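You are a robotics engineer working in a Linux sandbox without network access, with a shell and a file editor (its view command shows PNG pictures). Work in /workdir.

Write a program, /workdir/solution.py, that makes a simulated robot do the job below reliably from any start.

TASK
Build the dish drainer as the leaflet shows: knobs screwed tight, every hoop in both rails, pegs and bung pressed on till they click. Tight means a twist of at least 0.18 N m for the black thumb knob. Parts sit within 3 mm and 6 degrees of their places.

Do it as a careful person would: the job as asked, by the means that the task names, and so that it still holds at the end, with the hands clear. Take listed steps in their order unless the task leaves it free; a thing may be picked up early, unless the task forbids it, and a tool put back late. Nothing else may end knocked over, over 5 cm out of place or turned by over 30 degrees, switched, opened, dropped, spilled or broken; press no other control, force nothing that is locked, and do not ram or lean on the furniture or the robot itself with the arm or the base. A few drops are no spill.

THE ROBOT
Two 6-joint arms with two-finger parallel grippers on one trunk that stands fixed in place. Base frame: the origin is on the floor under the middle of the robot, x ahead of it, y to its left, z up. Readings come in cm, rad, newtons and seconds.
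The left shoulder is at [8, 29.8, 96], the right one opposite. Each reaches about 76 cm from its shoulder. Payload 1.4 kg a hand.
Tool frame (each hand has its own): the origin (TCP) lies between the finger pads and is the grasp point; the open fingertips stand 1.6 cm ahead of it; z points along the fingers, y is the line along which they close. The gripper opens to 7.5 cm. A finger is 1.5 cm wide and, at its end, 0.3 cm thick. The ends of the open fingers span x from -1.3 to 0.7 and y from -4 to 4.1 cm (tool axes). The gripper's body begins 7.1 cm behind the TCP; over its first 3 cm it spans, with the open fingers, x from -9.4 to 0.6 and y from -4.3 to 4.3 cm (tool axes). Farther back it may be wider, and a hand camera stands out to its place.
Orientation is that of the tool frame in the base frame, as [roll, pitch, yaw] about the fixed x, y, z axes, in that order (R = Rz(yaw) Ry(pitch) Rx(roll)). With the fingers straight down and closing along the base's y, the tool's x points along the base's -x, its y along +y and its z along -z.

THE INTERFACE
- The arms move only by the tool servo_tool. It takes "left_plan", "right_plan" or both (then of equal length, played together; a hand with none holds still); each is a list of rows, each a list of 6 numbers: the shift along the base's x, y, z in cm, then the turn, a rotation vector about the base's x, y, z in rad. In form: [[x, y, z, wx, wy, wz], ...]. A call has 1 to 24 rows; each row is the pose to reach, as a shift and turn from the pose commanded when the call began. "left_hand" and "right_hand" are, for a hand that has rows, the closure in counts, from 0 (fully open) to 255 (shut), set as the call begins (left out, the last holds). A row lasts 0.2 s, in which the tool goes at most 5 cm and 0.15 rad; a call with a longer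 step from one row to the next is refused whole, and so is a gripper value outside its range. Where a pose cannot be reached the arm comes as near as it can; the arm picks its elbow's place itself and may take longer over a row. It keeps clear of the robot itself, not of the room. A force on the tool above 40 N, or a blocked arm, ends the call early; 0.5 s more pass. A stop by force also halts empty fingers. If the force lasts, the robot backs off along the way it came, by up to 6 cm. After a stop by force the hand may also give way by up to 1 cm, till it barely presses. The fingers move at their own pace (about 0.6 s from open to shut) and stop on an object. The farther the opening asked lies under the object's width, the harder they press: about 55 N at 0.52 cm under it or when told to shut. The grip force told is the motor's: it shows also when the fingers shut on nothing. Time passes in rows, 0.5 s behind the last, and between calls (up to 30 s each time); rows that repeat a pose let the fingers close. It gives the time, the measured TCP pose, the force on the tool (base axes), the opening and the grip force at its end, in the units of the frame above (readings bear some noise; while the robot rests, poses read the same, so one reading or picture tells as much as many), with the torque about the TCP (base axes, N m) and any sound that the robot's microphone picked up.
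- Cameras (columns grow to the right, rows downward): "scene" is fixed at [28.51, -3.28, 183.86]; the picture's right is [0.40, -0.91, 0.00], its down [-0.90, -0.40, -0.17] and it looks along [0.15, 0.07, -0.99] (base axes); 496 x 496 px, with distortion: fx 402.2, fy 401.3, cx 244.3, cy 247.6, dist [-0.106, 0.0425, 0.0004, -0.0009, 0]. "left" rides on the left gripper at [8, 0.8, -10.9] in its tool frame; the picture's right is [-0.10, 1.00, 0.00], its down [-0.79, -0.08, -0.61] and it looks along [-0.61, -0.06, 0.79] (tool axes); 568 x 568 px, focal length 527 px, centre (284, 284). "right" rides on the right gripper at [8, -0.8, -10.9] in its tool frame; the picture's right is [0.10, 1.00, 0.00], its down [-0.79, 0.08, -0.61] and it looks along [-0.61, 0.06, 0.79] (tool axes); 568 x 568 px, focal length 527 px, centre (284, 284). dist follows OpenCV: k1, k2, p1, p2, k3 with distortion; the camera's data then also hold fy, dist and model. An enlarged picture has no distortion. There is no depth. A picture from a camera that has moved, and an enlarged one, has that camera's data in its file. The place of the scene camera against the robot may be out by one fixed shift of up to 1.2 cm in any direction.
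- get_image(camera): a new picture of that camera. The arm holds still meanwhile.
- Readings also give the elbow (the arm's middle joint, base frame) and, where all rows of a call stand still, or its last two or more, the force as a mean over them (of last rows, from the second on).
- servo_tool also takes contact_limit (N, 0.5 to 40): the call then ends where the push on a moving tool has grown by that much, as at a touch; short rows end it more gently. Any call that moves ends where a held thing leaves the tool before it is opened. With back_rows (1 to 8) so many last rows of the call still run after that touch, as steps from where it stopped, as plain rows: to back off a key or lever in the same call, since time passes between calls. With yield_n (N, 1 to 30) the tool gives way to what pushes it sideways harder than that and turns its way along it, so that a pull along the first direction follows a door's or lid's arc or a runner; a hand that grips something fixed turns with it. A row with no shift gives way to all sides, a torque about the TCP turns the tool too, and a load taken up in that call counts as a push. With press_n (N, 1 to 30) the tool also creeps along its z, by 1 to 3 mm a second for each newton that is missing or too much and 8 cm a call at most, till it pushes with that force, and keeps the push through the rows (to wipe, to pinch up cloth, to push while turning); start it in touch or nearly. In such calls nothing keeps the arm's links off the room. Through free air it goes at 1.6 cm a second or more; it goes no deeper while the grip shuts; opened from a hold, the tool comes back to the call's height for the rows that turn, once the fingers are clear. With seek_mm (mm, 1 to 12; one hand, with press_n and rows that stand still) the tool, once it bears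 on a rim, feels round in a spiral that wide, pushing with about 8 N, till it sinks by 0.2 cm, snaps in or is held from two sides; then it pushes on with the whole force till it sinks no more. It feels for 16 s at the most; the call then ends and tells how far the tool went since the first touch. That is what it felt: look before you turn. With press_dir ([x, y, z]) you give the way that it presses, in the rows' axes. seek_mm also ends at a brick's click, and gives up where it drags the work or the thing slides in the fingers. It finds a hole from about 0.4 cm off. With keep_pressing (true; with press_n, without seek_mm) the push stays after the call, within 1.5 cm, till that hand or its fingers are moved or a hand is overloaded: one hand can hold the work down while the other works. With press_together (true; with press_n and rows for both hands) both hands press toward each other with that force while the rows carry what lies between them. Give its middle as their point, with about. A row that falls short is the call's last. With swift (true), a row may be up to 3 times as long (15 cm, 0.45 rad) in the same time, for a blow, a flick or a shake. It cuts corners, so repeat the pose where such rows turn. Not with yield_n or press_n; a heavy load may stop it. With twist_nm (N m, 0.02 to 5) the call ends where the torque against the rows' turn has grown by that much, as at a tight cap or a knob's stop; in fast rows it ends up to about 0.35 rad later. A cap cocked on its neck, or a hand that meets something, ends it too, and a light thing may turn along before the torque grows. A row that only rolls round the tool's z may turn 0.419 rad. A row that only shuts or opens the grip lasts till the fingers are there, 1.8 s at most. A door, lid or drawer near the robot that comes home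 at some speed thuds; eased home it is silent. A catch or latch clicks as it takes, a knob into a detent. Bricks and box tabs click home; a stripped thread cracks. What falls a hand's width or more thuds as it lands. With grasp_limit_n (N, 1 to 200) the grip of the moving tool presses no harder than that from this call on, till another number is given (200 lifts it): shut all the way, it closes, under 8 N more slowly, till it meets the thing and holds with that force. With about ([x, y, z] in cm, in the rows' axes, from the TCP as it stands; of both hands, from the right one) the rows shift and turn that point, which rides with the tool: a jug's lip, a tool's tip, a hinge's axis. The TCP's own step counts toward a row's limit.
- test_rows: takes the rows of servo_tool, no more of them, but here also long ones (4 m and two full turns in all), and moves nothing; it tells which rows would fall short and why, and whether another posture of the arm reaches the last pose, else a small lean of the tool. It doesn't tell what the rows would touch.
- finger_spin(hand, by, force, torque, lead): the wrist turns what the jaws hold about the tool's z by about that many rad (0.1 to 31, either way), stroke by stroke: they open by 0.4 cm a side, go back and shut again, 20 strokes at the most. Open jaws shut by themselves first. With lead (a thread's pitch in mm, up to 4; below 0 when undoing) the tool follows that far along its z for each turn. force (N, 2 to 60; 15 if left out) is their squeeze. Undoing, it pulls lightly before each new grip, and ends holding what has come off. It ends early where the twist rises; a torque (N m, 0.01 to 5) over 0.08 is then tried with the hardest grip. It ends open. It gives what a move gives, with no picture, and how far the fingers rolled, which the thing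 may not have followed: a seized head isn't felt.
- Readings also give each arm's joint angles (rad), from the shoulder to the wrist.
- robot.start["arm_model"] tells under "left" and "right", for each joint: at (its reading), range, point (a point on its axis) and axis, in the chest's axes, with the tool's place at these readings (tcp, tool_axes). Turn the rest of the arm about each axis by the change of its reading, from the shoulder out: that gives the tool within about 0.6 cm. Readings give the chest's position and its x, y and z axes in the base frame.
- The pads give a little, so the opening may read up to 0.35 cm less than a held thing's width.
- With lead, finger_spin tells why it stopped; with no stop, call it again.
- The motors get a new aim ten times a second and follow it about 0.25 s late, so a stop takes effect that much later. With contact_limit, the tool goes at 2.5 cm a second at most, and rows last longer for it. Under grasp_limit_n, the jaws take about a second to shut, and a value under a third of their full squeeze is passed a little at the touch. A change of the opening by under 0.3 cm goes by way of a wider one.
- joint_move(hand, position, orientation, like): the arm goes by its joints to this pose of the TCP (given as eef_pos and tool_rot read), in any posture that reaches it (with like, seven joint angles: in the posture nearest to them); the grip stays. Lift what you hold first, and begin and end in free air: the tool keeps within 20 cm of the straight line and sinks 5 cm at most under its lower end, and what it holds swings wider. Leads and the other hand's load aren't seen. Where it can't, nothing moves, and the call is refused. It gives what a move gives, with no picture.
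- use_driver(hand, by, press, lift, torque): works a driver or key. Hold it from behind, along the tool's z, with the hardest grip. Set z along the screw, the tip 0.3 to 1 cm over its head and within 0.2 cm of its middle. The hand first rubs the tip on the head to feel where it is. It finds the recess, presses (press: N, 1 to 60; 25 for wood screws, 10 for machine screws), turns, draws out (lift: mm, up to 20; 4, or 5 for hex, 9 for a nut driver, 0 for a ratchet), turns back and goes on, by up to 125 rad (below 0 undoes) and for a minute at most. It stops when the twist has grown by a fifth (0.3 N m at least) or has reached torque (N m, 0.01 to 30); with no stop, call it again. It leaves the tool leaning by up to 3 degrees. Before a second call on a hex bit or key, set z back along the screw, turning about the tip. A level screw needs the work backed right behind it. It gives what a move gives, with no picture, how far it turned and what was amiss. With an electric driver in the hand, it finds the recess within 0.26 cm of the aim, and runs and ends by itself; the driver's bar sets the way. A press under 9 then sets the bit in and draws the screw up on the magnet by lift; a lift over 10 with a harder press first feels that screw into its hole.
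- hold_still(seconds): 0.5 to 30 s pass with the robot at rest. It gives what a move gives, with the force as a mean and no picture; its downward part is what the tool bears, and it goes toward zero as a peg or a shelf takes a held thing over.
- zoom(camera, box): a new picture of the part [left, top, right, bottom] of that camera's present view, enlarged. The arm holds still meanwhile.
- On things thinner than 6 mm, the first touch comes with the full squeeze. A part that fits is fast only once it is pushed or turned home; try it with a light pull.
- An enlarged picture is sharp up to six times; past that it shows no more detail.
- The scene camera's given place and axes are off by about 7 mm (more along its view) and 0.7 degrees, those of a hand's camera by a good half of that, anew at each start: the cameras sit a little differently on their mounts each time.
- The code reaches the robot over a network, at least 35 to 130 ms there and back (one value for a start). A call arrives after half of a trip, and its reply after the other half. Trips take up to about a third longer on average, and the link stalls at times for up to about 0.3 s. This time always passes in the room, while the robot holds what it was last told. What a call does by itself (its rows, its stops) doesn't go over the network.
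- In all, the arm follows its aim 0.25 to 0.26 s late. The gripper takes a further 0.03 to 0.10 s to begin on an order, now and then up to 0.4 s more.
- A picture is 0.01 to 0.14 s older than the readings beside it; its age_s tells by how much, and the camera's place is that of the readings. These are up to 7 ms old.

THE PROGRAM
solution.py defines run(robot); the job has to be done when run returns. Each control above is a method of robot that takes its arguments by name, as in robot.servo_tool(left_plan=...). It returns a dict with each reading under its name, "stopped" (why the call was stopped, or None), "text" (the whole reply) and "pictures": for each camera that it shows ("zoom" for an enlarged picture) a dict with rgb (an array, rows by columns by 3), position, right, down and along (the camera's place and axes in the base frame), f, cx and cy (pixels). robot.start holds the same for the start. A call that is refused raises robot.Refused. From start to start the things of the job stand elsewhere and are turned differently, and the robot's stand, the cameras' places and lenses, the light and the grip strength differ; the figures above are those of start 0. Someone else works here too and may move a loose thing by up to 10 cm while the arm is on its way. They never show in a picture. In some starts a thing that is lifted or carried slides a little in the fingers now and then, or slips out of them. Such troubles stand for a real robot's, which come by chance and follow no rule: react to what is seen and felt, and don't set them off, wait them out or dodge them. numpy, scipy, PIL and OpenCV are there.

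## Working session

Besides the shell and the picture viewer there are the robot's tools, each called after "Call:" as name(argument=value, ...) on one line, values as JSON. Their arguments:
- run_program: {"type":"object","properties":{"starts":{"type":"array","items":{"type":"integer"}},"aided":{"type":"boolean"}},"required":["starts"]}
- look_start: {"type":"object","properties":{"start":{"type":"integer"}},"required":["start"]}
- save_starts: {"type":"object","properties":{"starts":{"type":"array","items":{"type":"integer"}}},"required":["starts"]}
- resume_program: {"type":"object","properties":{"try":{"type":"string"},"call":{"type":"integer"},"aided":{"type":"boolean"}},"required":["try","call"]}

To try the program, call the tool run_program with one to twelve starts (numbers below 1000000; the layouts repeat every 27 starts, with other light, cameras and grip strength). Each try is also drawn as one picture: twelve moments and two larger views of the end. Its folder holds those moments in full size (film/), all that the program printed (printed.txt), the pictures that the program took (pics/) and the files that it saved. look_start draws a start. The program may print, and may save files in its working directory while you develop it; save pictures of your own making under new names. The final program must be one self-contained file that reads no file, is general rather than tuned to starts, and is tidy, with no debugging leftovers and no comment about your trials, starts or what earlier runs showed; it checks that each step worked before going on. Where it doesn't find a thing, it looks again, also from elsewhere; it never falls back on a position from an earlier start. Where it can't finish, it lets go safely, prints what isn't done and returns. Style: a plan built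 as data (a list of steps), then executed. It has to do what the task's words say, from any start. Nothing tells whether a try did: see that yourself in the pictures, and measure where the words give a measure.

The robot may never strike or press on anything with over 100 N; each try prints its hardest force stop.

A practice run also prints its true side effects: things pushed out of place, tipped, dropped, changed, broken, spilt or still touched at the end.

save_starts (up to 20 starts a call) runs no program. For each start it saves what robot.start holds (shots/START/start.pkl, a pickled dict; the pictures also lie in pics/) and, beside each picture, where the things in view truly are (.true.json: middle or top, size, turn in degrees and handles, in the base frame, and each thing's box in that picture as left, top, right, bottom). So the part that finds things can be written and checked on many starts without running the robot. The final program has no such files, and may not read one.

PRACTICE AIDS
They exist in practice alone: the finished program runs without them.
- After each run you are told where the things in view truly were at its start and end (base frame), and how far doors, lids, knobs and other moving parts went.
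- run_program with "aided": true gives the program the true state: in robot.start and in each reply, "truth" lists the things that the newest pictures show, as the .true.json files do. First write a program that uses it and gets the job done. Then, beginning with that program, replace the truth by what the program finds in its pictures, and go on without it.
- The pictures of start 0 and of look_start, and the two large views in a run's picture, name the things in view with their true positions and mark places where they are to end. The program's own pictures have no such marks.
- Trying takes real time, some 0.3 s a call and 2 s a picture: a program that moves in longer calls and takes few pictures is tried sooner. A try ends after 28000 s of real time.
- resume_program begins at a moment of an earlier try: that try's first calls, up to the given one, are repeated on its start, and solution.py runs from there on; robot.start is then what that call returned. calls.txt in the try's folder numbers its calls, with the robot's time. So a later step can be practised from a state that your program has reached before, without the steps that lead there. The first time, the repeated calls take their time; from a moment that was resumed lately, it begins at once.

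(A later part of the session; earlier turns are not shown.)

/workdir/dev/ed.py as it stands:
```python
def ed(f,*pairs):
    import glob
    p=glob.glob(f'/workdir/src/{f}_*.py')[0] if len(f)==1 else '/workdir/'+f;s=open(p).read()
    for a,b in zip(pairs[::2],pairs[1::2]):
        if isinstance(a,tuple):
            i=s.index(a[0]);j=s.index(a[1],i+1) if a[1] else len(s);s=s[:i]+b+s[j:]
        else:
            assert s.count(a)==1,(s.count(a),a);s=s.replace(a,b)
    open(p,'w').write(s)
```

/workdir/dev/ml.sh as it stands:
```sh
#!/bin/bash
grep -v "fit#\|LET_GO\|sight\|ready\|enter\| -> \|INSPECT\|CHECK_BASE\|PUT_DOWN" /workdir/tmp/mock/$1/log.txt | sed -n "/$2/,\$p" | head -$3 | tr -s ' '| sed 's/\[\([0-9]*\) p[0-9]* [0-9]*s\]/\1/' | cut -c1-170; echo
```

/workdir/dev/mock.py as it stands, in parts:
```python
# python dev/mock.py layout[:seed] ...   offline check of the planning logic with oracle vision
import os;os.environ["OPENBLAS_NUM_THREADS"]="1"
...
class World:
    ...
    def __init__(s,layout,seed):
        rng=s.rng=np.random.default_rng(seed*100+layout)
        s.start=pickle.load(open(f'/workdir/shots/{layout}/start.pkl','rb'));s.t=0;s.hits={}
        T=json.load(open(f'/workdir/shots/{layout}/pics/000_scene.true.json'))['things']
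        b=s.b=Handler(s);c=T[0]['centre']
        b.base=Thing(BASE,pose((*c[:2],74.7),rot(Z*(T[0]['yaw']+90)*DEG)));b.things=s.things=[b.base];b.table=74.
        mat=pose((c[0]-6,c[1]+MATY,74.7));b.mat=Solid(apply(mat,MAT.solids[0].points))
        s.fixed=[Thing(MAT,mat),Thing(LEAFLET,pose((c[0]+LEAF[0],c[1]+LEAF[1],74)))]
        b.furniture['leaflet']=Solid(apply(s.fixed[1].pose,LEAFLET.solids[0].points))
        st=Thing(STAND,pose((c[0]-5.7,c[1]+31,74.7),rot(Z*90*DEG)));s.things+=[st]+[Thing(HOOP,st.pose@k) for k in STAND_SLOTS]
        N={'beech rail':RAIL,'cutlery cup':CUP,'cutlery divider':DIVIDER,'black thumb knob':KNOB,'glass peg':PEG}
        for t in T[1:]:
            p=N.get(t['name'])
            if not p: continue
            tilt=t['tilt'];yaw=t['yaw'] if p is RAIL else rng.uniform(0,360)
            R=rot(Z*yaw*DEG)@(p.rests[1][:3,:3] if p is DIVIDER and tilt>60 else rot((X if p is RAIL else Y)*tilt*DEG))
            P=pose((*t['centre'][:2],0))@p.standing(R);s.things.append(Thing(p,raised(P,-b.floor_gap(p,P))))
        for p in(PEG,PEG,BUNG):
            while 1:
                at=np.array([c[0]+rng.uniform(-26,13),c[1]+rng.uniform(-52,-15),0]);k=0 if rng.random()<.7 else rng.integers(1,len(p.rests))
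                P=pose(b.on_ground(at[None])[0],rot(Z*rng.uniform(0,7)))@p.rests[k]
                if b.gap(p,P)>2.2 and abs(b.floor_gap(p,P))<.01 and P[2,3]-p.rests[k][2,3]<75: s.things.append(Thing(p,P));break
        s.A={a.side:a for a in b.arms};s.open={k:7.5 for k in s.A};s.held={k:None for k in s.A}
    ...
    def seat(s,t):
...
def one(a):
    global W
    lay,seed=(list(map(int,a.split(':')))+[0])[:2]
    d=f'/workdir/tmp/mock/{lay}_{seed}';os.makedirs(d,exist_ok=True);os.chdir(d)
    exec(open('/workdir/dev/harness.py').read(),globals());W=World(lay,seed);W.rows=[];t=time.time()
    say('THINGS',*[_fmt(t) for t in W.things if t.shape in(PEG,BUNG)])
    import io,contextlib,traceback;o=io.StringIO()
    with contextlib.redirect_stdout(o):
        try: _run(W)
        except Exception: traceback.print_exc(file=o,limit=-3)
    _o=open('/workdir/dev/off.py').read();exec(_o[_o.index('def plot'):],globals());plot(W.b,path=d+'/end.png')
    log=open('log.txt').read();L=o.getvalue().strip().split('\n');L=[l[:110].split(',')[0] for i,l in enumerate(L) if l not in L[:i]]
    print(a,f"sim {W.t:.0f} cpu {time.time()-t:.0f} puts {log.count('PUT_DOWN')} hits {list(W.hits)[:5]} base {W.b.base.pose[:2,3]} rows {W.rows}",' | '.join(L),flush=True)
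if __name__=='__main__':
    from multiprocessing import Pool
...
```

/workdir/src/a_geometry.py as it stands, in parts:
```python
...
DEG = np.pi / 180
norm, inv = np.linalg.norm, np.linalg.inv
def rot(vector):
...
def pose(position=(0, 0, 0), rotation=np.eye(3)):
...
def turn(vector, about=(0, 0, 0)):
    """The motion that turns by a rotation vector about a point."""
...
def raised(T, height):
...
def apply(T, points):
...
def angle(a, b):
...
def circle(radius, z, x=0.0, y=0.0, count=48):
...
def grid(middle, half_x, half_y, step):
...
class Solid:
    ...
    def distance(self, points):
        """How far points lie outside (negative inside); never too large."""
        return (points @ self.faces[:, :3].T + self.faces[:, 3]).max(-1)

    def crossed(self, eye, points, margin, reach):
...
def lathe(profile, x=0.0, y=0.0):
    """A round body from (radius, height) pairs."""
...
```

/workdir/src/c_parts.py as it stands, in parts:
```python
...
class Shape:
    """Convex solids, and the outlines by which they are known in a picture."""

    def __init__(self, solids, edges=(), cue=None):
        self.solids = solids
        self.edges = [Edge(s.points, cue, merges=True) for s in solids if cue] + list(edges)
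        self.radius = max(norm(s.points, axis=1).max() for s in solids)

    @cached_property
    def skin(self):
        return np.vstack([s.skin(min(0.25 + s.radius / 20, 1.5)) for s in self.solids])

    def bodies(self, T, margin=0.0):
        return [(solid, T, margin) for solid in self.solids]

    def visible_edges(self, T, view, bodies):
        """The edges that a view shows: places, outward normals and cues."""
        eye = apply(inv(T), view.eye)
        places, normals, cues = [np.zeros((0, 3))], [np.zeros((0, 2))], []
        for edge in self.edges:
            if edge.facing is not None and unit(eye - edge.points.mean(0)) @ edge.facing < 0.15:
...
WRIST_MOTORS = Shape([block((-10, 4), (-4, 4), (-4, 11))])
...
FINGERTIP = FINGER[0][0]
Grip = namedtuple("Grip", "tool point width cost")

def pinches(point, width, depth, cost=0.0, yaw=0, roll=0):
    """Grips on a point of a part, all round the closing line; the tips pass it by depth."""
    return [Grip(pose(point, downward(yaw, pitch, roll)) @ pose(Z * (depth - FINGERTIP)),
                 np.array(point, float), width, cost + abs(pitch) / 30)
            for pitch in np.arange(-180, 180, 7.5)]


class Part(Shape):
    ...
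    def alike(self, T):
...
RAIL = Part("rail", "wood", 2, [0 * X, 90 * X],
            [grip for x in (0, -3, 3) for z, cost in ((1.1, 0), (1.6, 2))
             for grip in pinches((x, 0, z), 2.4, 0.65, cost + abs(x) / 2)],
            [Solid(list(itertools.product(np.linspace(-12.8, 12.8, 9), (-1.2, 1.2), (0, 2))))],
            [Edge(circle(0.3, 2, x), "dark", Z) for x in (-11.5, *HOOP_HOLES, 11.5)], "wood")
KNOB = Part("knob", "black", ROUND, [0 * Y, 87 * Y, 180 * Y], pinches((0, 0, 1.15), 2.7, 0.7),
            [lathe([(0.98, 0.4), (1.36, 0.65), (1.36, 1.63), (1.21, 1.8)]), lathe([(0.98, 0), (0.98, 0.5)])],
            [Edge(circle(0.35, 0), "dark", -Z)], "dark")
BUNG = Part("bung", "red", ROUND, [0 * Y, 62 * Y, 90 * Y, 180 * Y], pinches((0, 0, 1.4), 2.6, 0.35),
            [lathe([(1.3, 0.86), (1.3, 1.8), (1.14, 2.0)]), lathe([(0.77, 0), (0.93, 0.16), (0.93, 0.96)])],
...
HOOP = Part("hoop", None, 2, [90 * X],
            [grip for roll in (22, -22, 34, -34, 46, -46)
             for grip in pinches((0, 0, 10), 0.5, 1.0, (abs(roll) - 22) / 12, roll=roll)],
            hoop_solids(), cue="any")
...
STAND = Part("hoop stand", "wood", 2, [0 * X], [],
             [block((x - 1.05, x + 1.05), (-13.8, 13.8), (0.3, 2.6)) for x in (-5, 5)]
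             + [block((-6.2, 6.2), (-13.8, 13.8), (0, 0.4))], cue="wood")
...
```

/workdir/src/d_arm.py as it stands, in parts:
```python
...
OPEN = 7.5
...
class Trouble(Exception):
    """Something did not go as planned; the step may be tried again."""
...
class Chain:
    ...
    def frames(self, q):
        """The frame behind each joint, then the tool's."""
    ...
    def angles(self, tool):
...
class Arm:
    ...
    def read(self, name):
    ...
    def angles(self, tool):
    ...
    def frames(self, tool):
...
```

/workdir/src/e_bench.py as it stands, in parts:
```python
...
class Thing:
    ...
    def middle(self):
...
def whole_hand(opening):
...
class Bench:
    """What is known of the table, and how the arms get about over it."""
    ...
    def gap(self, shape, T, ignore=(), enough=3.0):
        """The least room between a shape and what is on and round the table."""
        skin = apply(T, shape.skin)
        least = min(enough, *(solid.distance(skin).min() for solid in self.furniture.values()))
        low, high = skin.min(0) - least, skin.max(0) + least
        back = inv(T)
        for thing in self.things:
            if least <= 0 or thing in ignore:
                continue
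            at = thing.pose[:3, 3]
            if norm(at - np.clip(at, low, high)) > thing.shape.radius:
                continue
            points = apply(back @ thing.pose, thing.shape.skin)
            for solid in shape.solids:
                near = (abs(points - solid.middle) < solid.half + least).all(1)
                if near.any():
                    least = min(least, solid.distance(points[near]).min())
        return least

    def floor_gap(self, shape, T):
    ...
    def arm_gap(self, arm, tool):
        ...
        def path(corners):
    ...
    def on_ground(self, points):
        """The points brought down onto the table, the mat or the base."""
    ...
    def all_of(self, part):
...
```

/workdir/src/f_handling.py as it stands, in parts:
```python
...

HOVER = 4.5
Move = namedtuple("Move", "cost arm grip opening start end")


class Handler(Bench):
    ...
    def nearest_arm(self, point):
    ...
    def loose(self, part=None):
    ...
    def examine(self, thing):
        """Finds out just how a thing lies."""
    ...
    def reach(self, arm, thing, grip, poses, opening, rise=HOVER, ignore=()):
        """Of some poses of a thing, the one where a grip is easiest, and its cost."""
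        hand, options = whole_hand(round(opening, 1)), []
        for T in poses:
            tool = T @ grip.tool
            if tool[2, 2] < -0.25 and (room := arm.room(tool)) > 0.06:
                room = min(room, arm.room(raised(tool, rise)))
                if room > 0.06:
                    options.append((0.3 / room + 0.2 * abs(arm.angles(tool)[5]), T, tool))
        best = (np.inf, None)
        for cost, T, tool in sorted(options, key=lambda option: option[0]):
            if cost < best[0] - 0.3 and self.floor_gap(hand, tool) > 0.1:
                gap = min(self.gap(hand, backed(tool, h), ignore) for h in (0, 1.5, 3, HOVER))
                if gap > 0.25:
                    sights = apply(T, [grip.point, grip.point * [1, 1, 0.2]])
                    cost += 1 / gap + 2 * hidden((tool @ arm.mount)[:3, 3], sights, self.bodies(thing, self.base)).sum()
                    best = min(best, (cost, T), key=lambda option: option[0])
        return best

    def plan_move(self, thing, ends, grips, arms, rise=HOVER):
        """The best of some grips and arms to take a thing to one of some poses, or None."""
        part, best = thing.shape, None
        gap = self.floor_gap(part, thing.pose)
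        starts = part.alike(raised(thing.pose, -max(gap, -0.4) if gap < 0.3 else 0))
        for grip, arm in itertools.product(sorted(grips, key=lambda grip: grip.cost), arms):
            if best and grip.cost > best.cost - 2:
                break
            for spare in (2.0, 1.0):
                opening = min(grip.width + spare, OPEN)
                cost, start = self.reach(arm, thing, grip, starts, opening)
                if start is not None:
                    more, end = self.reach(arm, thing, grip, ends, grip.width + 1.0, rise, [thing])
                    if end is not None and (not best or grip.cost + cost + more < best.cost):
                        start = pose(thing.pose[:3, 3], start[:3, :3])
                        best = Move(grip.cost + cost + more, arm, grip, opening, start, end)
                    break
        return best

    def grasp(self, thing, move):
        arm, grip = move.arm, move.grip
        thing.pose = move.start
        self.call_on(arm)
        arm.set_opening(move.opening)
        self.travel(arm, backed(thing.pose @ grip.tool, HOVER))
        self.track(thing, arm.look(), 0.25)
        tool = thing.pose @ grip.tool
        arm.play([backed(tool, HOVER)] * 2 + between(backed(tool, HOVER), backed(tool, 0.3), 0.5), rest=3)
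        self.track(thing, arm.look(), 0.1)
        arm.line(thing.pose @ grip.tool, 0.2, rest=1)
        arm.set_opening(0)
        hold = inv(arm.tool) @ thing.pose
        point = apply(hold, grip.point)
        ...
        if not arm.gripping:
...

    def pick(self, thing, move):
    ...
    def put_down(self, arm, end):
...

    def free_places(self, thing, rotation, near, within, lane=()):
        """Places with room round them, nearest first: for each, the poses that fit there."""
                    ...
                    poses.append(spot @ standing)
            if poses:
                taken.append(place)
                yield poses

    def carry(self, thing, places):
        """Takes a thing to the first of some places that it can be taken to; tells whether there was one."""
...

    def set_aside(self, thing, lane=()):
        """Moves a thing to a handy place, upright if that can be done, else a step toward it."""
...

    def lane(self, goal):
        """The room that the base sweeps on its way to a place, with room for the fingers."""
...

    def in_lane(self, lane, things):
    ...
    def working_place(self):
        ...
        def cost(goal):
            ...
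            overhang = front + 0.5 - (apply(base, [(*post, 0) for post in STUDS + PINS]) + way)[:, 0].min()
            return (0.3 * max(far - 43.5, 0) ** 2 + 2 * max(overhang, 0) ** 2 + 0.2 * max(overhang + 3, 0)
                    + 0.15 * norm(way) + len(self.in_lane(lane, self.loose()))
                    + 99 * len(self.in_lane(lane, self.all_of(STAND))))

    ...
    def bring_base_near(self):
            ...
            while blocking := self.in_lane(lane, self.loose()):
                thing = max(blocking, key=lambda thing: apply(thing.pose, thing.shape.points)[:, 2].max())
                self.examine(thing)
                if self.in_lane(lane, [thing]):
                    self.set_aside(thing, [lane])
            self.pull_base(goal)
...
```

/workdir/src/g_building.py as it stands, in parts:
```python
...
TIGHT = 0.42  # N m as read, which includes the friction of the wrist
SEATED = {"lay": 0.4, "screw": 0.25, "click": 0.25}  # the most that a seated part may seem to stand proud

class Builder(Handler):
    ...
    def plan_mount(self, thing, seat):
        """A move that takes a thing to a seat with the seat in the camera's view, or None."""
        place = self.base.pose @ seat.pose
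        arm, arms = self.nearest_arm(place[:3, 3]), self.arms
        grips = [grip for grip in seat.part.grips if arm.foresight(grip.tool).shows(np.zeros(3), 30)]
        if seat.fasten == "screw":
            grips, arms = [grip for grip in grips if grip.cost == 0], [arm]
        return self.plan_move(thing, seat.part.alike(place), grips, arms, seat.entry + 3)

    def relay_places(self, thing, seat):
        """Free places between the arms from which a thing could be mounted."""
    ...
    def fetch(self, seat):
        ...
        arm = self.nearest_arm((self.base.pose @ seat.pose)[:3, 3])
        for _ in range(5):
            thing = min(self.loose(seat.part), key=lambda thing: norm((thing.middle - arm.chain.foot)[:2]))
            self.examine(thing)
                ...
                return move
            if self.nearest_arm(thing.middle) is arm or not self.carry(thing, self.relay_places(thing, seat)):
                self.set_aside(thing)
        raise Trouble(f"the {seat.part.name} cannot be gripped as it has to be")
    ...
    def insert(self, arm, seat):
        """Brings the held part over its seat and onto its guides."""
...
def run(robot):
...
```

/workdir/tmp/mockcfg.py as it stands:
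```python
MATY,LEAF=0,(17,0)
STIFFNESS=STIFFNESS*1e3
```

```bash
cd /workdir && cat > tmp/e.py <<'E'
import sys;sys.path.insert(0,'/workdir/dev')
from ed import ed
ed('c','"tool point width cost"','"tool point width pitch cost"','width, cost + abs(pitch) / 30)','width, pitch, cost + abs(pitch) / 30)')
ed('f','''            if poses:
                taken.append(place)
                yield poses
''','''            if poses:
                taken.append(place)
                yield poses + [T @ turn(Z * np.pi) for T in poses if rotation[2, 2] < 0.999]
''',('    def set_aside(','    def lane('),'''    def can_right(self, arm, thing, T):
        """Whether a thing that lay so could be gripped steeply enough to be stood up."""
        return any(self.reach(arm, thing, grip, [T, T @ turn(Z * np.pi)], grip.width + 1, ignore=[thing])[0] < np.inf
                   for grip in thing.shape.grips if 40 < abs(grip.pitch) < 55)

    def set_aside(self, thing, keep_out=()):
        """Moves a thing to a handy place, upright if that can be done, else a step toward it."""
        part, arm = thing.shape, self.nearest_arm(thing.middle)
        tilt = angle(thing.pose[:3, 2], Z)
        for rest in part.rests:
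            new_tilt = angle(rest[:3, 2], Z)
            if new_tilt > tilt + 0.6:
                break
            falls_into_place = part.radius < 3 and new_tilt < tilt - 0.6
            for lean in (0, 8, 16, 24) if falls_into_place else (0,):
                rotation = rot(Y * lean * DEG) @ rest[:3, :3]
                places = (ends for ends in self.free_places(thing, rotation, arm.chain.foot + 36 * X, 36, keep_out)
                          if new_tilt < tilt - 0.3 or norm(apply(ends[0], part.middle) - thing.middle) > 2)
                if 1 < new_tilt < 2:
                    places = ([T for T in ends if self.can_right(arm, thing, T)] for ends in places)
                if self.carry(thing, filter(None, places)):
                    return True
        return False

    def shift(self, thing, keep_out=()):
        """Sets a thing aside or, if it is hemmed in, one of its neighbours."""
        if self.set_aside(thing, keep_out):
            return
        around = lathe([(15, 0), (15, 200)], *thing.middle[:2])
        for other in sorted(self.in_lane(around, self.loose()), key=lambda other: norm(other.middle - thing.middle)):
            if other is not thing and other.shape is not HOOP:
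                self.examine(other)
                if self.set_aside(other, [*keep_out, around]):
                    return
        raise Trouble(f"the {thing.shape.name} cannot be gripped where it lies")

''','''                thing = max(blocking, key=lambda thing: apply(thing.pose, thing.shape.points)[:, 2].max())
''','''                thing = max(blocking, key=lambda thing: thing.shape.radius)
''','self.set_aside(thing, [lane])','self.shift(thing, [lane])',
'''            return (0.3 * max(far''','''            cramped = 17.5 - abs(studs[:, 1] - self.all_of(STAND)[0].middle[1]).min()
            return (0.3 * max(far''','''                    + 0.15 * norm(way) +''','''                    + 0.25 * max(cramped, 0) + 0.15 * norm(way) +''')
ed('g',('        """A move that takes a thing to a seat','    def relay_places'),'''        place = self.base.pose @ seat.pose
        arms = [self.nearest_arm(place[:3, 3])] if seat.fasten == "screw" else self.arms
        grips = [grip for grip in seat.part.grips if abs(grip.pitch) <= STEEPEST[seat.fasten]]
        return self.plan_move(thing, seat.part.alike(place), grips, arms, seat.entry + 3)

''','''SEATED =''','''STEEPEST = {"lay": 23, "screw": 0, "click": 15}  # the most pitch, in degrees, of a grip that mounts a part
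SEATED =''','''                self.set_aside(thing)''','''                self.shift(thing)''','''        for _ in range(5):
            thing = min(''','''        for _ in range(6):
            thing = min(''')
ed('dev/mock.py',"""            R=rot(Z*yaw""","""            if 5<tilt<40 and p is not RAIL:
                d=(np.array(t['centre'])-mat[:3,3])[:2];k=np.argmax(abs(d)-[18.1,41.1]);yaw=[0,90][k]+180*(d[k]<0)
            R=rot(Z*yaw""","rng.uniform(-26,13)","rng.uniform(-26,17)")
E
python tmp/e.py; cat > tmp/t3.py <<'E'
import sys;sys.argv=['x']
src=open('/workdir/dev/mock.py').read().replace("__name__=='__main__'","0");exec(src)
tr=Bench.travel
def t(self,arm,goal,rest=3):
    try: tr(self,arm,goal,rest)
    except Trouble:
        L=sys.exc_info()[2].tb_next.tb_frame.f_locals
        print(L['wanted'],L['start'][:3,3],np.degrees(arm.angles(L['start'])),np.degrees(arm.angles(goal)),file=sys.stderr)
        for g,P in L['ways']:
            T=min(P,key=lambda T:self.arm_gap(arm,T));print(round(g,2),T[:3,3],T[:3,2],self.gap(WRIST_MOTORS,arm.frames(T)[3]),file=sys.stderr)
        os._exit(0)
Bench.travel=t
one('9')
E
timeout 300 python tmp/t3.py & timeout 500 python dev/mock.py 11 2>&1 | cut -c1-300; wait
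```

```text
9 sim 1269 cpu 274 puts 12 hits [] base [39.9 -3.7] rows [30, 30, 30, 30] The dish drainer is built.
```

```bash
cd /workdir && dev/ml.sh 11_0 "bring the" 400 | tail -12; dev/ml.sh 9_0 "t knob 4" 400 | grep -A3 SET_ASIDE | head -30; cat > tmp/e.py <<'E'
import sys;sys.path.insert(0,'/workdir/dev')
from ed import ed
ed('f',('    def plan_move(','    def grasp('),'''    def holds(self, thing, grips, arms):
        """Moves without an end: the ways in which a thing can be gripped where it lies, best first."""
        part, found = thing.shape, []
        gap = self.floor_gap(part, thing.pose)
        starts = part.alike(raised(thing.pose, -max(gap, -0.4) if gap < 0.3 else 0))
        for grip, arm in itertools.product(grips, arms):
            for opening in (min(grip.width + 2.0, OPEN), grip.width + 1.0):
                cost, start = self.reach(arm, thing, grip, starts, opening)
                if start is not None:
                    found.append(Move(grip.cost + cost, arm, grip, opening, pose(thing.pose[:3, 3], start[:3, :3]), None))
                    break
        return sorted(found, key=lambda move: move.cost)

    def plan_move(self, thing, holds, ends, rise=HOVER):
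        """The best move that takes a thing, by one of some holds, to one of some poses; or None."""
        best = None
        for hold in holds:
            if best and hold.cost > best.cost - 1:
                break
            cost, end = self.reach(hold.arm, thing, hold.grip, ends, hold.grip.width + 1.0, rise, [thing])
            if end is not None and (not best or hold.cost + cost < best.cost):
                best = hold._replace(cost=hold.cost + cost, end=end)
        return best

''','''        hand, options = whole_hand(round(opening, 1)), []
        for T in poses:
            tool = T @ grip.tool
            if tool[2, 2] < -0.25 and (room := arm.room(tool)) > 0.06:
                room = min(room, arm.room(raised(tool, rise)))
                if room > 0.06:
                    options.append((0.3 / room + 0.2 * abs(arm.angles(tool)[5]), T, tool))
''','''        hand, options = whole_hand(round(opening, 1)), []
        for T in poses:
            tool = T @ grip.tool
            if tool[2, 2] > -0.25 or (hand.corners @ tool[2, :3]).min() + tool[2, 3] < self.table + 0.1:
                continue
            if (room := arm.room(tool)) > 0.06 and (room := min(room, arm.room(raised(tool, rise)))) > 0.06:
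                options.append((0.3 / room + 0.2 * abs(arm.angles(tool)[5]), T, tool))
''','''            if cost < best[0] - 0.3 and self.floor_gap(hand, tool) > 0.1:
''','''            if cost < best[0] - 0.3 and self.floor_gap(hand, tool) > 0.1 and self.gap(hand, tool, ignore, 0.3) > 0.25:
''',('    def free_places(','    def can_right('),'''    def free_places(self, thing, rotation, near, within, keep_out=()):
        """Places with room round them, nearest first: for each, the poses that fit there."""
        part, standing = thing.shape, thing.shape.standing(rotation)
        low, high = self.mat.points[:, :2].min(0) - [0, 15], self.mat.points[:, :2].max(0) + [0, 16]
        footprint = apply(standing, part.inner[::len(part.inner) // 20 + 1] / 0.75 - part.middle / 3)
        footprint = (footprint[:, None] + circle(1.0, 0, count=4)).reshape(-1, 3)
        turns = [turn(Z * yaw * DEG) for yaw in range(0, 360, 15)]
        footprints = np.vstack([apply(T, footprint) for T in turns])
        places, taken = self.on_ground(grid(near, within, within, 1.5)), []
        places = places[((places[:, :2] > low) & (places[:, :2] < high)).all(1)]
        for place in places[np.argsort(norm(places[:, :2] - near[:2], axis=1))]:
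            if any(norm(place - other) < 4 for other in taken) or self.gap(PROBE, pose(place), [thing]) < 2.0:
                continue
            under = self.on_ground(footprints + place)
            fine = (under[:, 2] == place[2]) & ((under[:, :2] > low) & (under[:, :2] < high)).all(1)
            for solid in keep_out:
                fine &= solid.distance(under) > 0
            poses = [pose(place) @ T @ standing for T in itertools.compress(turns, fine.reshape(len(turns), -1).all(1))]
            poses = [T for T in poses if self.gap(part, T, [thing], 2.0) == 2.0]
            if poses:
                taken.append(place)
                yield poses + [T @ turn(Z * np.pi) for T in poses if rotation[2, 2] < 0.999]

    def carry(self, thing, holds, places):
        """Takes a thing to the first of some places that it can be taken to; tells whether there was one."""
        for ends in itertools.islice(places, 16 if holds else 0):
            if move := self.plan_move(thing, holds, ends):
                self.pick(thing, move)
                self.put_down(move.arm, move.end)
                return True
        return False

''','''        tilt = angle(thing.pose[:3, 2], Z)
        for rest''','''        tilt, holds = angle(thing.pose[:3, 2], Z), self.holds(thing, part.grips, self.arms)
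        for rest''','self.carry(thing, filter(None, places))','self.carry(thing, holds, places)','HOVER = 4.5\n','HOVER = 4.5\nPROBE = Shape([lathe([(0.5, 0), (0.5, 1.5)])])\n')
ed('c','''    def bodies(self, T, margin=0.0):''','''    @cached_property
    def corners(self):
        return np.unique(np.vstack([s.triangles.reshape(-1, 3) for s in self.solids]), axis=0)

    def bodies(self, T, margin=0.0):''')
ed('g','self.plan_move(thing, seat.part.alike(place), grips, arms, seat.entry + 3)','self.plan_move(thing, self.holds(thing, grips, arms), seat.part.alike(place), seat.entry + 3)',
'''            if self.nearest_arm(thing.middle) is arm or not self.carry(thing, self.relay_places(thing, seat)):
''','''            holds = [] if self.nearest_arm(thing.middle) is arm else self.holds(thing, seat.part.grips, self.arms)
            if not self.carry(thing, holds, self.relay_places(thing, seat)):
''')
E
python tmp/e.py; cat > tmp/t3.py <<'E'
import sys;A=sys.argv[1];sys.argv=['x']
src=open('/workdir/dev/mock.py').read().replace("__name__=='__main__'","0");exec(src)
import cProfile,pstats
LIMIT=240
cProfile.run('one(A)','/workdir/tmp/prof');pstats.Stats('/workdir/tmp/prof').strip_dirs().sort_stats('cumtime').print_stats(28)
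E
timeout 500 python tmp/t3.py 11 | cut -c1-250 | grep -v "^$" | tr -s ' '
```

```text
280 SET_ASIDE knob@[ 36.3 -39.8 75.8] T180 
280 EXAMINE peg@[ 46.8 -32.93 74.7 ] T0
282 SET_ASIDE peg@[ 46.8 -32.93 74.7 ] T0 
282 GRASP peg@[ 46.8 -32.93 74.7 ] T0 move(right c=2.7 g=0.25 z0=[ 0.13 -0.02 -0.99] to [ 35.99 -22.5 74.7 ] x1=[-0.7 -0.7 -0.13])
295 EXAMINE knob@[ 36.3 -39.8 75.8] T180
298 SET_ASIDE knob@[ 36.3 -39.8 75.8] T180 
298 EXAMINE cup@[ 50.1 -41.8 74. ] T0
300 SET_ASIDE cup@[ 50.1 -41.8 74. ] T0 
300 GRASP cup@[ 50.1 -41.8 74. ] T0 move(right c=3.1 g=0.75 z0=[ 0.37 -0.09 -0.92] to [ 56.99 -28.5 74.7 ] x1=[-0.92 0. -0.38])
313 EXAMINE knob@[ 36.3 -39.8 75.8] T180
316 SET_ASIDE knob@[ 36.3 -39.8 75.8] T180 

537 SET_ASIDE peg@[ 24.84 -50.14 75.53] T95 
537 GRASP peg@[ 24.84 -50.14 75.53] T95 move(right c=8.4 g=4.25 z0=[-0.38 -0.26 -0.89] to [ 43.5 -30. 74.7] x1=[-0.38 0. -0.92])
552 EXAMINE peg@[ 40.5 -34.5 74.5] T0
555 GRASP peg@[ 40.5 -34.5 74.7] T0 move(right c=2.9 g=0.25 z0=[ 0.13 -0.03 -0.99] to [ 39.9 -14.5 75.32] x1=[-0.7 -0.7 -0.13])
--
595 SET_ASIDE peg@[ 65.38 -46.72 74. ] T0 
595 GRASP peg@[ 65.38 -46.72 74. ] T0 move(right c=4.0 g=1.50 z0=[ 0.68 -0.19 -0.71] to [ 42. -30. 74.7] x1=[-0.5 -0.5 -0.71])
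608 EXAMINE peg@[ 42. -30. 74.5] T0
611 GRASP peg@[ 42. -30. 74.7] T0 move(right c=2.5 g=0.25 z0=[ 0.13 -0. -0.99] to [ 34.1 -20.2 75.32] x1=[-0.96 -0.26 -0.13])
11 sim 709 cpu 90 puts 9 hits [] base [37. 2.] rows [30, 30, 30] mount knob 4: the knob cannot be gripped where it lies | Not done: mount knob 4
Tue Dec 22 20:42:14 2026 /workdir/tmp/prof
 25166170 function calls (25049733 primitive calls) in 90.517 seconds
 Ordered by: cumulative time
 List reduced from 545 to 28 due to restriction <28>
 ncalls tottime percall cumtime percall filename:lineno(function)
 3/1 0.010 0.003 90.528 90.528 {built-in method builtins.exec}
 1 0.001 0.001 90.528 90.528 <string>:133(one)
 1 0.000 0.000 90.313 90.313 g_building.py:311(run)
 11 0.000 0.000 90.311 8.210 <string>:63(_a)
 11 0.000 0.000 90.310 8.210 g_building.py:282(attempt)
 92/63 0.002 0.000 68.011 1.080 <string>:44(g)
 24045 6.637 0.000 65.202 0.003 e_bench.py:51(gap)
207643/125949 0.093 0.000 59.202 0.000 {built-in method builtins.min}
 10 0.000 0.000 49.653 4.965 g_building.py:215(mount)
 187176 25.044 0.000 45.334 0.000 a_geometry.py:119(distance)
 13 0.000 0.000 44.258 3.404 f_handling.py:240(shift)
 10 0.000 0.000 43.672 4.367 g_building.py:54(fetch)
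 6062 0.327 0.000 43.282 0.007 f_handling.py:87(reach)
 17 0.001 0.000 41.978 2.469 f_handling.py:221(set_aside)
 136912 0.112 0.000 41.599 0.000 e_bench.py:54(<genexpr>)
 34 0.012 0.000 37.614 1.106 f_handling.py:106(holds)
 1 0.000 0.000 37.387 37.387 f_handling.py:341(bring_base_near)
 1827608 31.908 0.000 31.908 0.000 {method 'reduce' of 'numpy.ufunc' objects}
 7470 0.088 0.000 27.107 0.004 f_handling.py:99(<genexpr>)
 3881 0.031 0.000 23.888 0.006 e_bench.py:76(arm_gap)
 12380 0.051 0.000 23.149 0.002 e_bench.py:80(<genexpr>)
 232674 0.127 0.000 22.573 0.000 {method 'max' of 'numpy.ndarray' objects}
 236514 0.072 0.000 22.461 0.000 _methods.py:41(_amax)
 28 0.001 0.000 20.011 0.715 f_handling.py:18(close_view)
 74 0.002 0.000 18.470 0.250 e_bench.py:82(travel)
 23 0.001 0.000 17.543 0.763 f_handling.py:65(examine)
 2229 0.006 0.000 13.143 0.006 e_bench.py:102(<genexpr>)
 99 0.000 0.000 11.731 0.118 f_handling.py:207(carry)
```

```bash
cd /workdir && cat > tmp/e.py <<'E'
import sys;sys.path.insert(0,'/workdir/dev')
from ed import ed
ed('c',"180 * Y], pinches((0, 0, 1.15), 2.7, 0.7),","180 * Y],\n            pinches((0, 0, 1.15), 2.7, 0.7) + pinches((0, 0, 0.95), 2.7, 0.35, 2),",
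"180 * Y], pinches((0, 0, 1.4), 2.6, 0.35),","180 * Y],\n            pinches((0, 0, 1.4), 2.6, 0.35) + pinches((0, 0, 1.15), 2.6, 0.35, 2),")
ed('a',"        return (points @ self.faces[:, :3].T + self.faces[:, 3]).max(-1)\n","""        return (self.faces[:, :3] @ points.T + self.faces[:, 3:]).max(0)

    def beyond(self, low, high):
        \"\"\"Whether a face parts the body from the box between two corners.\"\"\"
        normals = self.faces[:, :3]
        return (np.minimum(normals * low, normals * high).sum(1) + self.faces[:, 3]).max() > 0
""")
ed('e',"""        least = min(enough, *(solid.distance(skin).min() for solid in self.furniture.values()))
        low, high = skin.min(0) - least, skin.max(0) + least
""","""        low, high = skin.min(0) - enough, skin.max(0) + enough
        least = min([enough] + [solid.distance(skin).min() for solid in self.furniture.values()
                                if not solid.beyond(low, high)])
""","""            points = apply(back @ thing.pose, thing.shape.skin)
            for solid in shape.solids:
                near = (abs(points - solid.middle) < solid.half + least).all(1)
                if near.any():
                    least = min(least, solid.distance(points[near]).min())
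""","""            points = apply(back @ thing.pose, thing.shape.skin).T.copy()
            for solid in shape.solids:
                near = (abs(points - solid.middle[:, None]) < solid.half[:, None] + least).all(0)
                if near.any():
                    least = min(least, solid.distance(points.T[near]).min())
""")
E
python tmp/e.py; nohup python dev/mock.py 11 3 10 12 16 5 4 13 14 15 0:1 1:1 2:1 6:1 7:1 8:1 9:1 > tmp/mock.out 2>&1 & sleep 420; cut -c1-300 /workdir/tmp/mock.out
```

```text
3 sim 665 cpu 60 puts 8 hits [] base [39. 13.] rows [16, 17, 30] mount knob 4: the knob cannot be gripped where it lies | Not done: mount knob 4
11 sim 1170 cpu 62 puts 8 hits [213, 215] base [37.  2.] rows [30, 30, 30, 30] The dish drainer is built.
10 sim 1214 cpu 57 puts 10 hits [571, 573] base [37. 10.] rows [21, 20, 30, 30] The dish drainer is built.
12 sim 1237 cpu 64 puts 11 hits [] base [35.2  4.5] rows [30, 31, 30, 31] The dish drainer is built.
16 sim 1244 cpu 58 puts 10 hits [232] base [42.1 -5. ] rows [30, 30, 29, 30] mount peg 3: the peg cannot be gripped where it lies | Not done: mount peg 3
5 sim 1359 cpu 71 puts 13 hits [550] base [38. -2.] rows [30, 30, 30, 30] The dish drainer is built.
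4 sim 1243 cpu 70 puts 11 hits [164] base [39.2 -2.8] rows [30, 30, 30, 30] The dish drainer is built.
13 sim 1366 cpu 75 puts 15 hits [] base [39.1 -1.8] rows [30, 30, 30, 30] The dish drainer is built.
14 sim 1164 cpu 57 puts 9 hits [] base [40.7 -5.7] rows [30, 31, 30, 30] The dish drainer is built.
15 sim 1110 cpu 50 puts 7 hits [] base [37. 10.] rows [21, 20, 30, 30] The dish drainer is built.
0:1 sim 1079 cpu 51 puts 7 hits [] base [39. 13.] rows [16, 17, 30, 30] The dish drainer is built.
1:1 sim 1155 cpu 58 puts 9 hits [300] base [39. 13.] rows [16, 17, 30, 30] The dish drainer is built.
2:1 sim 775 cpu 55 puts 11 hits [] base [42.9 -5.6] rows [30, 30, 30, 30] mount bung 1: the bung cannot be gripped where it lies | Not done: mount bung 1
```

```bash
cd /workdir && ls && wc -l src/*.py dev/*.py && cat build.py && cat dev/harness.py && tail -30 tmp/mock.out
```

```text
build.py
dev
exp
pics
runs
shots
solution.py
src
start0
tmp
   156 src/a_geometry.py
   281 src/b_vision.py
   199 src/c_parts.py
   232 src/d_arm.py
   396 src/e_bench.py
   355 src/f_handling.py
   318 src/g_building.py
    28 dev/draw.py
     9 dev/ed.py
    98 dev/harness.py
     7 dev/lib.py
    16 dev/m_base.py
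    12 dev/m_close.py
    21 dev/m_rest.py
    34 dev/measure.py
   148 dev/mock.py
    16 dev/mont.py
     4 dev/mv.py
    24 dev/off.py
     9 dev/show.py
    14 dev/t.py
    11 dev/t_stock.py
    19 dev/util.py
  2407 total
import glob,sys
s=''.join(open(f).read() for f in sorted(glob.glob('/workdir/src/*.py')))
if sys.argv[1:]!=['final']:
    import base64
    s+=''.join('\n'+(f'STATE={base64.b64encode(open(f,"rb").read())}' if f.endswith('.pkl') else open(f).read()) for f in sys.argv[1:])+open('/workdir/dev/harness.py').read()
open('/workdir/solution.py','w').write(s.rstrip()+'\n');compile(s,'s','exec')

# ================= DEV HARNESS
import pickle as _pk, sys as _sys, time as _time, traceback as _tb
np.set_printoptions(suppress=True,precision=2,linewidth=200)
_D=dict(views=[],fits=[],calls=0,pics=0,log=open('log.txt','w'),moves=[],t=0)
def say(*a): print(f"[{_D['calls']} p{_D['pics']-1} {_D['t']:.0f}s]",*a,file=_D['log'],flush=True)
def _six(v): return np.asarray(v)*[1,1,1,57.3,57.3,57.3]
_call=Link.call
class _Over(Exception): pass
_T0=_time.time()
def _c(self,name,**k):
    if _time.time()-_T0>globals().get('LIMIT',3600): raise _Over()
    r=_call(self,name,**k);_D['calls']+=1;_D['t']=r.get('time_s',_D['t'])
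    for p in r.get('pictures',{}).values(): p['n']=_D['pics'];p['cam']=k.get('camera');_D['pics']+=1
    L=[l for l in r['text'].split('\n') if l and not l.startswith(('left_','right_','chest','time_s')) and 'allow a turn' not in l]
    if r['stopped'] or L and name not in('get_image','zoom'): say('REPLY',name,bool(r['stopped']),L)
    if 'left_eef_pos' in r: _D['moves'].append((_D['calls'],name,{a:b for a,b in k.items() if 'plan' not in a},{a:b for a,b in r.items() if a not in('pictures','text','truth')}))
    return r
Link.call=_c
_vinit=View.__init__
def _v(self,picture,camera,hidden_by=(),balance=1.):
    _vinit(self,picture,camera,hidden_by,balance);self.id=len(_D['views'])
    if 'n' not in picture: return
    _D['views'].append(dict({a:b for a,b in picture.items() if a!='rgb'},camera=camera,balance=balance,hidden=[(s.points if len(s.points)<60 else s.points[::3],T,m) for s,T,m in hidden_by]))
View.__init__=_v
_fit=fit
def _nm(shape): return getattr(shape,'name',None) or next((k for k,v in globals().items() if v is shape),type(shape).__name__)
def fit(shape,guess,views,spread,bodies=(),frame=None):
    f=_fit(shape,guess,views,spread,bodies,frame)
    _D['fits'].append(dict(shape=_nm(shape),guess=guess,views=[v.id for v in views],spread=spread,frame=frame,pose=f.pose,support=f.support,count=f.count,call=_D['calls'],by=_sys._getframe(1).f_code.co_name,info=f.information))
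    say(f"  fit#{len(_D['fits'])-1} {_D['fits'][-1]['by']} {_nm(shape)} s={f.support:.2f} n={f.count} at {f.pose[:3,3]} d={_six(change(guess,f.pose))}")
    return f
def _dump(): _pk.dump({k:_D[k] for k in _D if k!='log'},open('log.pkl','wb'))
def _fmt(a):
    if isinstance(a,Thing): return f"{_nm(a.shape)}@{a.pose[:3,3]} T{angle(a.pose[:3,2],Z)/DEG:.0f}"
    if isinstance(a,Arm): return a.side
    if isinstance(a,View): return f"v{a.id}"
    if isinstance(a,np.ndarray): return str(a[:3,3]) if a.shape==(4,4) else str(a) if a.size<7 else ''
    if isinstance(a,Move): return f"move({a.arm.side} c={a.cost:.1f} g={a.grip.cost:.2f} z0={(a.start@a.grip.tool)[:3,2]} to {a.end[:3,3]} x1={(a.end@a.grip.tool)[:3,0]})"
    if isinstance(a,(str,int,float)): return f"{a:.2f}" if isinstance(a,float) else str(a)
    return getattr(a,'name','')
def _wrap(cls,n):
    f=getattr(cls,n)
    def g(self,*a,**k):
        say(n.upper(),*map(_fmt,a))
        try: r=f(self,*a,**k)
        except Trouble as e:
            if not hasattr(e,'said'): e.said=1;say('TROUBLE in',n,e)
            raise
        if isinstance(r,(float,bool,np.bool_)): say('  ->',_fmt(r) or r)
        return r
    setattr(cls,n,g)
for _n in 'survey examine grasp put_down let_go set_aside pull_base check_base lose recover inspect tighten stow regrip snap'.split(): _wrap(Builder,_n)
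def _around(n):
    f=getattr(Builder,n)
    def g(self,arm,seat,*a):
        if n=='enter': say('   ready',self.standoff(arm,seat).ravel())
        r=f(self,arm,seat,*a)
        say('  ',n,r if n=='enter' else '',self.standoff(arm,seat).ravel(),'hold',_six(change(inv(arm.grip.tool),arm.hold)),'F',arm.read('contact_force'),arm.read('torque')[2],self.link.heard);return r
    setattr(Builder,n,g)
for _n in('sight','enter'): _around(_n)
_att=Builder.attempt
def _a(self,step):
    say('=====',step.name);r=_att(self,step)
    if self.all_of(STAND) and not globals().get('MOCK'): checkpoint(self,step.name);_dump()
    return r
Builder.attempt=_a
_play=Arm.play
def _p(self,*a,**k):
    r=_play(self,*a,**k)
    if _sys._getframe(1).f_code.co_name in('tighten','screw'): say('   turn',k,r,'M',self.read('torque'),'F',self.read('contact_force'),'lag',_six(change(self.order,self.reading))[5].round(1),'j6',self.read('joint angles')[6])
    return r
Arm.play=_p
_SH={_nm(s):s for s in [BASE,*STOCK]}
def checkpoint(b,name=''):
    s={k:v for k,v in b.__dict__.items() if k not in('link','arms','things','base','furniture','mat','whole_scene')}
    w=b.whole_scene;th=lambda t:dict(t.__dict__,shape=_nm(t.shape))
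    st={k:v for k,v in b.link.robot.start.items() if k!='pictures'};st['pictures']={c:dict(p,rgb=p['rgb'].shape) for c,p in b.link.robot.start['pictures'].items()}
    _pk.dump(dict(s=s,start=st,arms=[{k:v for k,v in a.__dict__.items() if k in('order','given_mount','errors','balance','friction')} for a in b.arms],things=[th(t) for t in b.things],furn={k:v.points for k,v in b.furniture.items()},mat=b.mat.points,whole=(w.f,w.centre,w.raw.shape,w.camera),calls=_D['calls']),open(f"cp_{_D['calls']}.pkl",'wb'));say('CHECKPOINT',_D['calls'],name)
def restore(cls,robot,data):
    import base64;c=_pk.loads(base64.b64decode(data));now=robot.start;st=c['start']
    for p in st['pictures'].values(): p['rgb']=np.zeros(p['rgb'],np.uint8)
    class R:
        start=st
        def __getattr__(s,n): return getattr(robot,n)
    b=cls(R());b.link.readings=now;b.__dict__.update(c['s']);b.things=[];_D['calls']=c['calls']
    if 'left_eef_pos' not in now: b.link.call('hold_still',seconds=.5)
    for a,d in zip(b.arms,c['arms']): a.__dict__.update(d)
    for d in c['things']: t=Thing(None,None);t.__dict__.update(d,shape=_SH[d['shape']]);b.things.append(t)
    b.base=b.things[0];b.furniture={k:Solid(v) for k,v in c['furn'].items()};b.mat=Solid(c['mat']);f,ce,sh,cam=c['whole']
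    b.whole_scene=View(dict(rgb=np.zeros(sh,np.uint8),f=f,cx=ce[0]+.5,cy=ce[1]+.5),cam)
    return b
_run=run
def run(robot):
    t=_time.time()
    try: _run(robot)
    except Exception: _tb.print_exc(file=_sys.stdout)
    finally: print('calls',_D['calls'],'pics',_D['pics'],'sim',_D['t'],'real',round(_time.time()-t),'cpu',round(_time.process_time()));_dump()
3 sim 665 cpu 60 puts 8 hits [] base [39. 13.] rows [16, 17, 30] mount knob 4: the knob cannot be gripped where it lies | Not done: mount knob 4
11 sim 1170 cpu 62 puts 8 hits [213, 215] base [37.  2.] rows [30, 30, 30, 30] The dish drainer is built.
10 sim 1214 cpu 57 puts 10 hits [571, 573] base [37. 10.] rows [21, 20, 30, 30] The dish drainer is built.
12 sim 1237 cpu 64 puts 11 hits [] base [35.2  4.5] rows [30, 31, 30, 31] The dish drainer is built.
16 sim 1244 cpu 58 puts 10 hits [232] base [42.1 -5. ] rows [30, 30, 29, 30] mount peg 3: the peg cannot be gripped where it lies | Not done: mount peg 3
5 sim 1359 cpu 71 puts 13 hits [550] base [38. -2.] rows [30, 30, 30, 30] The dish drainer is built.
4 sim 1243 cpu 70 puts 11 hits [164] base [39.2 -2.8] rows [30, 30, 30, 30] The dish drainer is built.
13 sim 1366 cpu 75 puts 15 hits [] base [39.1 -1.8] rows [30, 30, 30, 30] The dish drainer is built.
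14 sim 1164 cpu 57 puts 9 hits [] base [40.7 -5.7] rows [30, 31, 30, 30] The dish drainer is built.
15 sim 1110 cpu 50 puts 7 hits [] base [37. 10.] rows [21, 20, 30, 30] The dish drainer is built.
0:1 sim 1079 cpu 51 puts 7 hits [] base [39. 13.] rows [16, 17, 30, 30] The dish drainer is built.
1:1 sim 1155 cpu 58 puts 9 hits [300] base [39. 13.] rows [16, 17, 30, 30] The dish drainer is built.
2:1 sim 775 cpu 55 puts 11 hits [] base [42.9 -5.6] rows [30, 30, 30, 30] mount bung 1: the bung cannot be gripped where it lies | Not done: mount bung 1
6:1 sim 1075 cpu 50 puts 6 hits [] base [42. -6.] rows [30, 30, 30, 30] The dish drainer is built.
7:1 sim 1073 cpu 48 puts 6 hits [] base [40.4 -5. ] rows [30, 30, 30, 31] mount peg 3: the peg cannot be gripped where it lies | Not done: mount peg 3
8:1 sim 1106 cpu 55 puts 7 hits [] base [39.1  1. ] rows [31, 31, 30, 31] The dish drainer is built.
```

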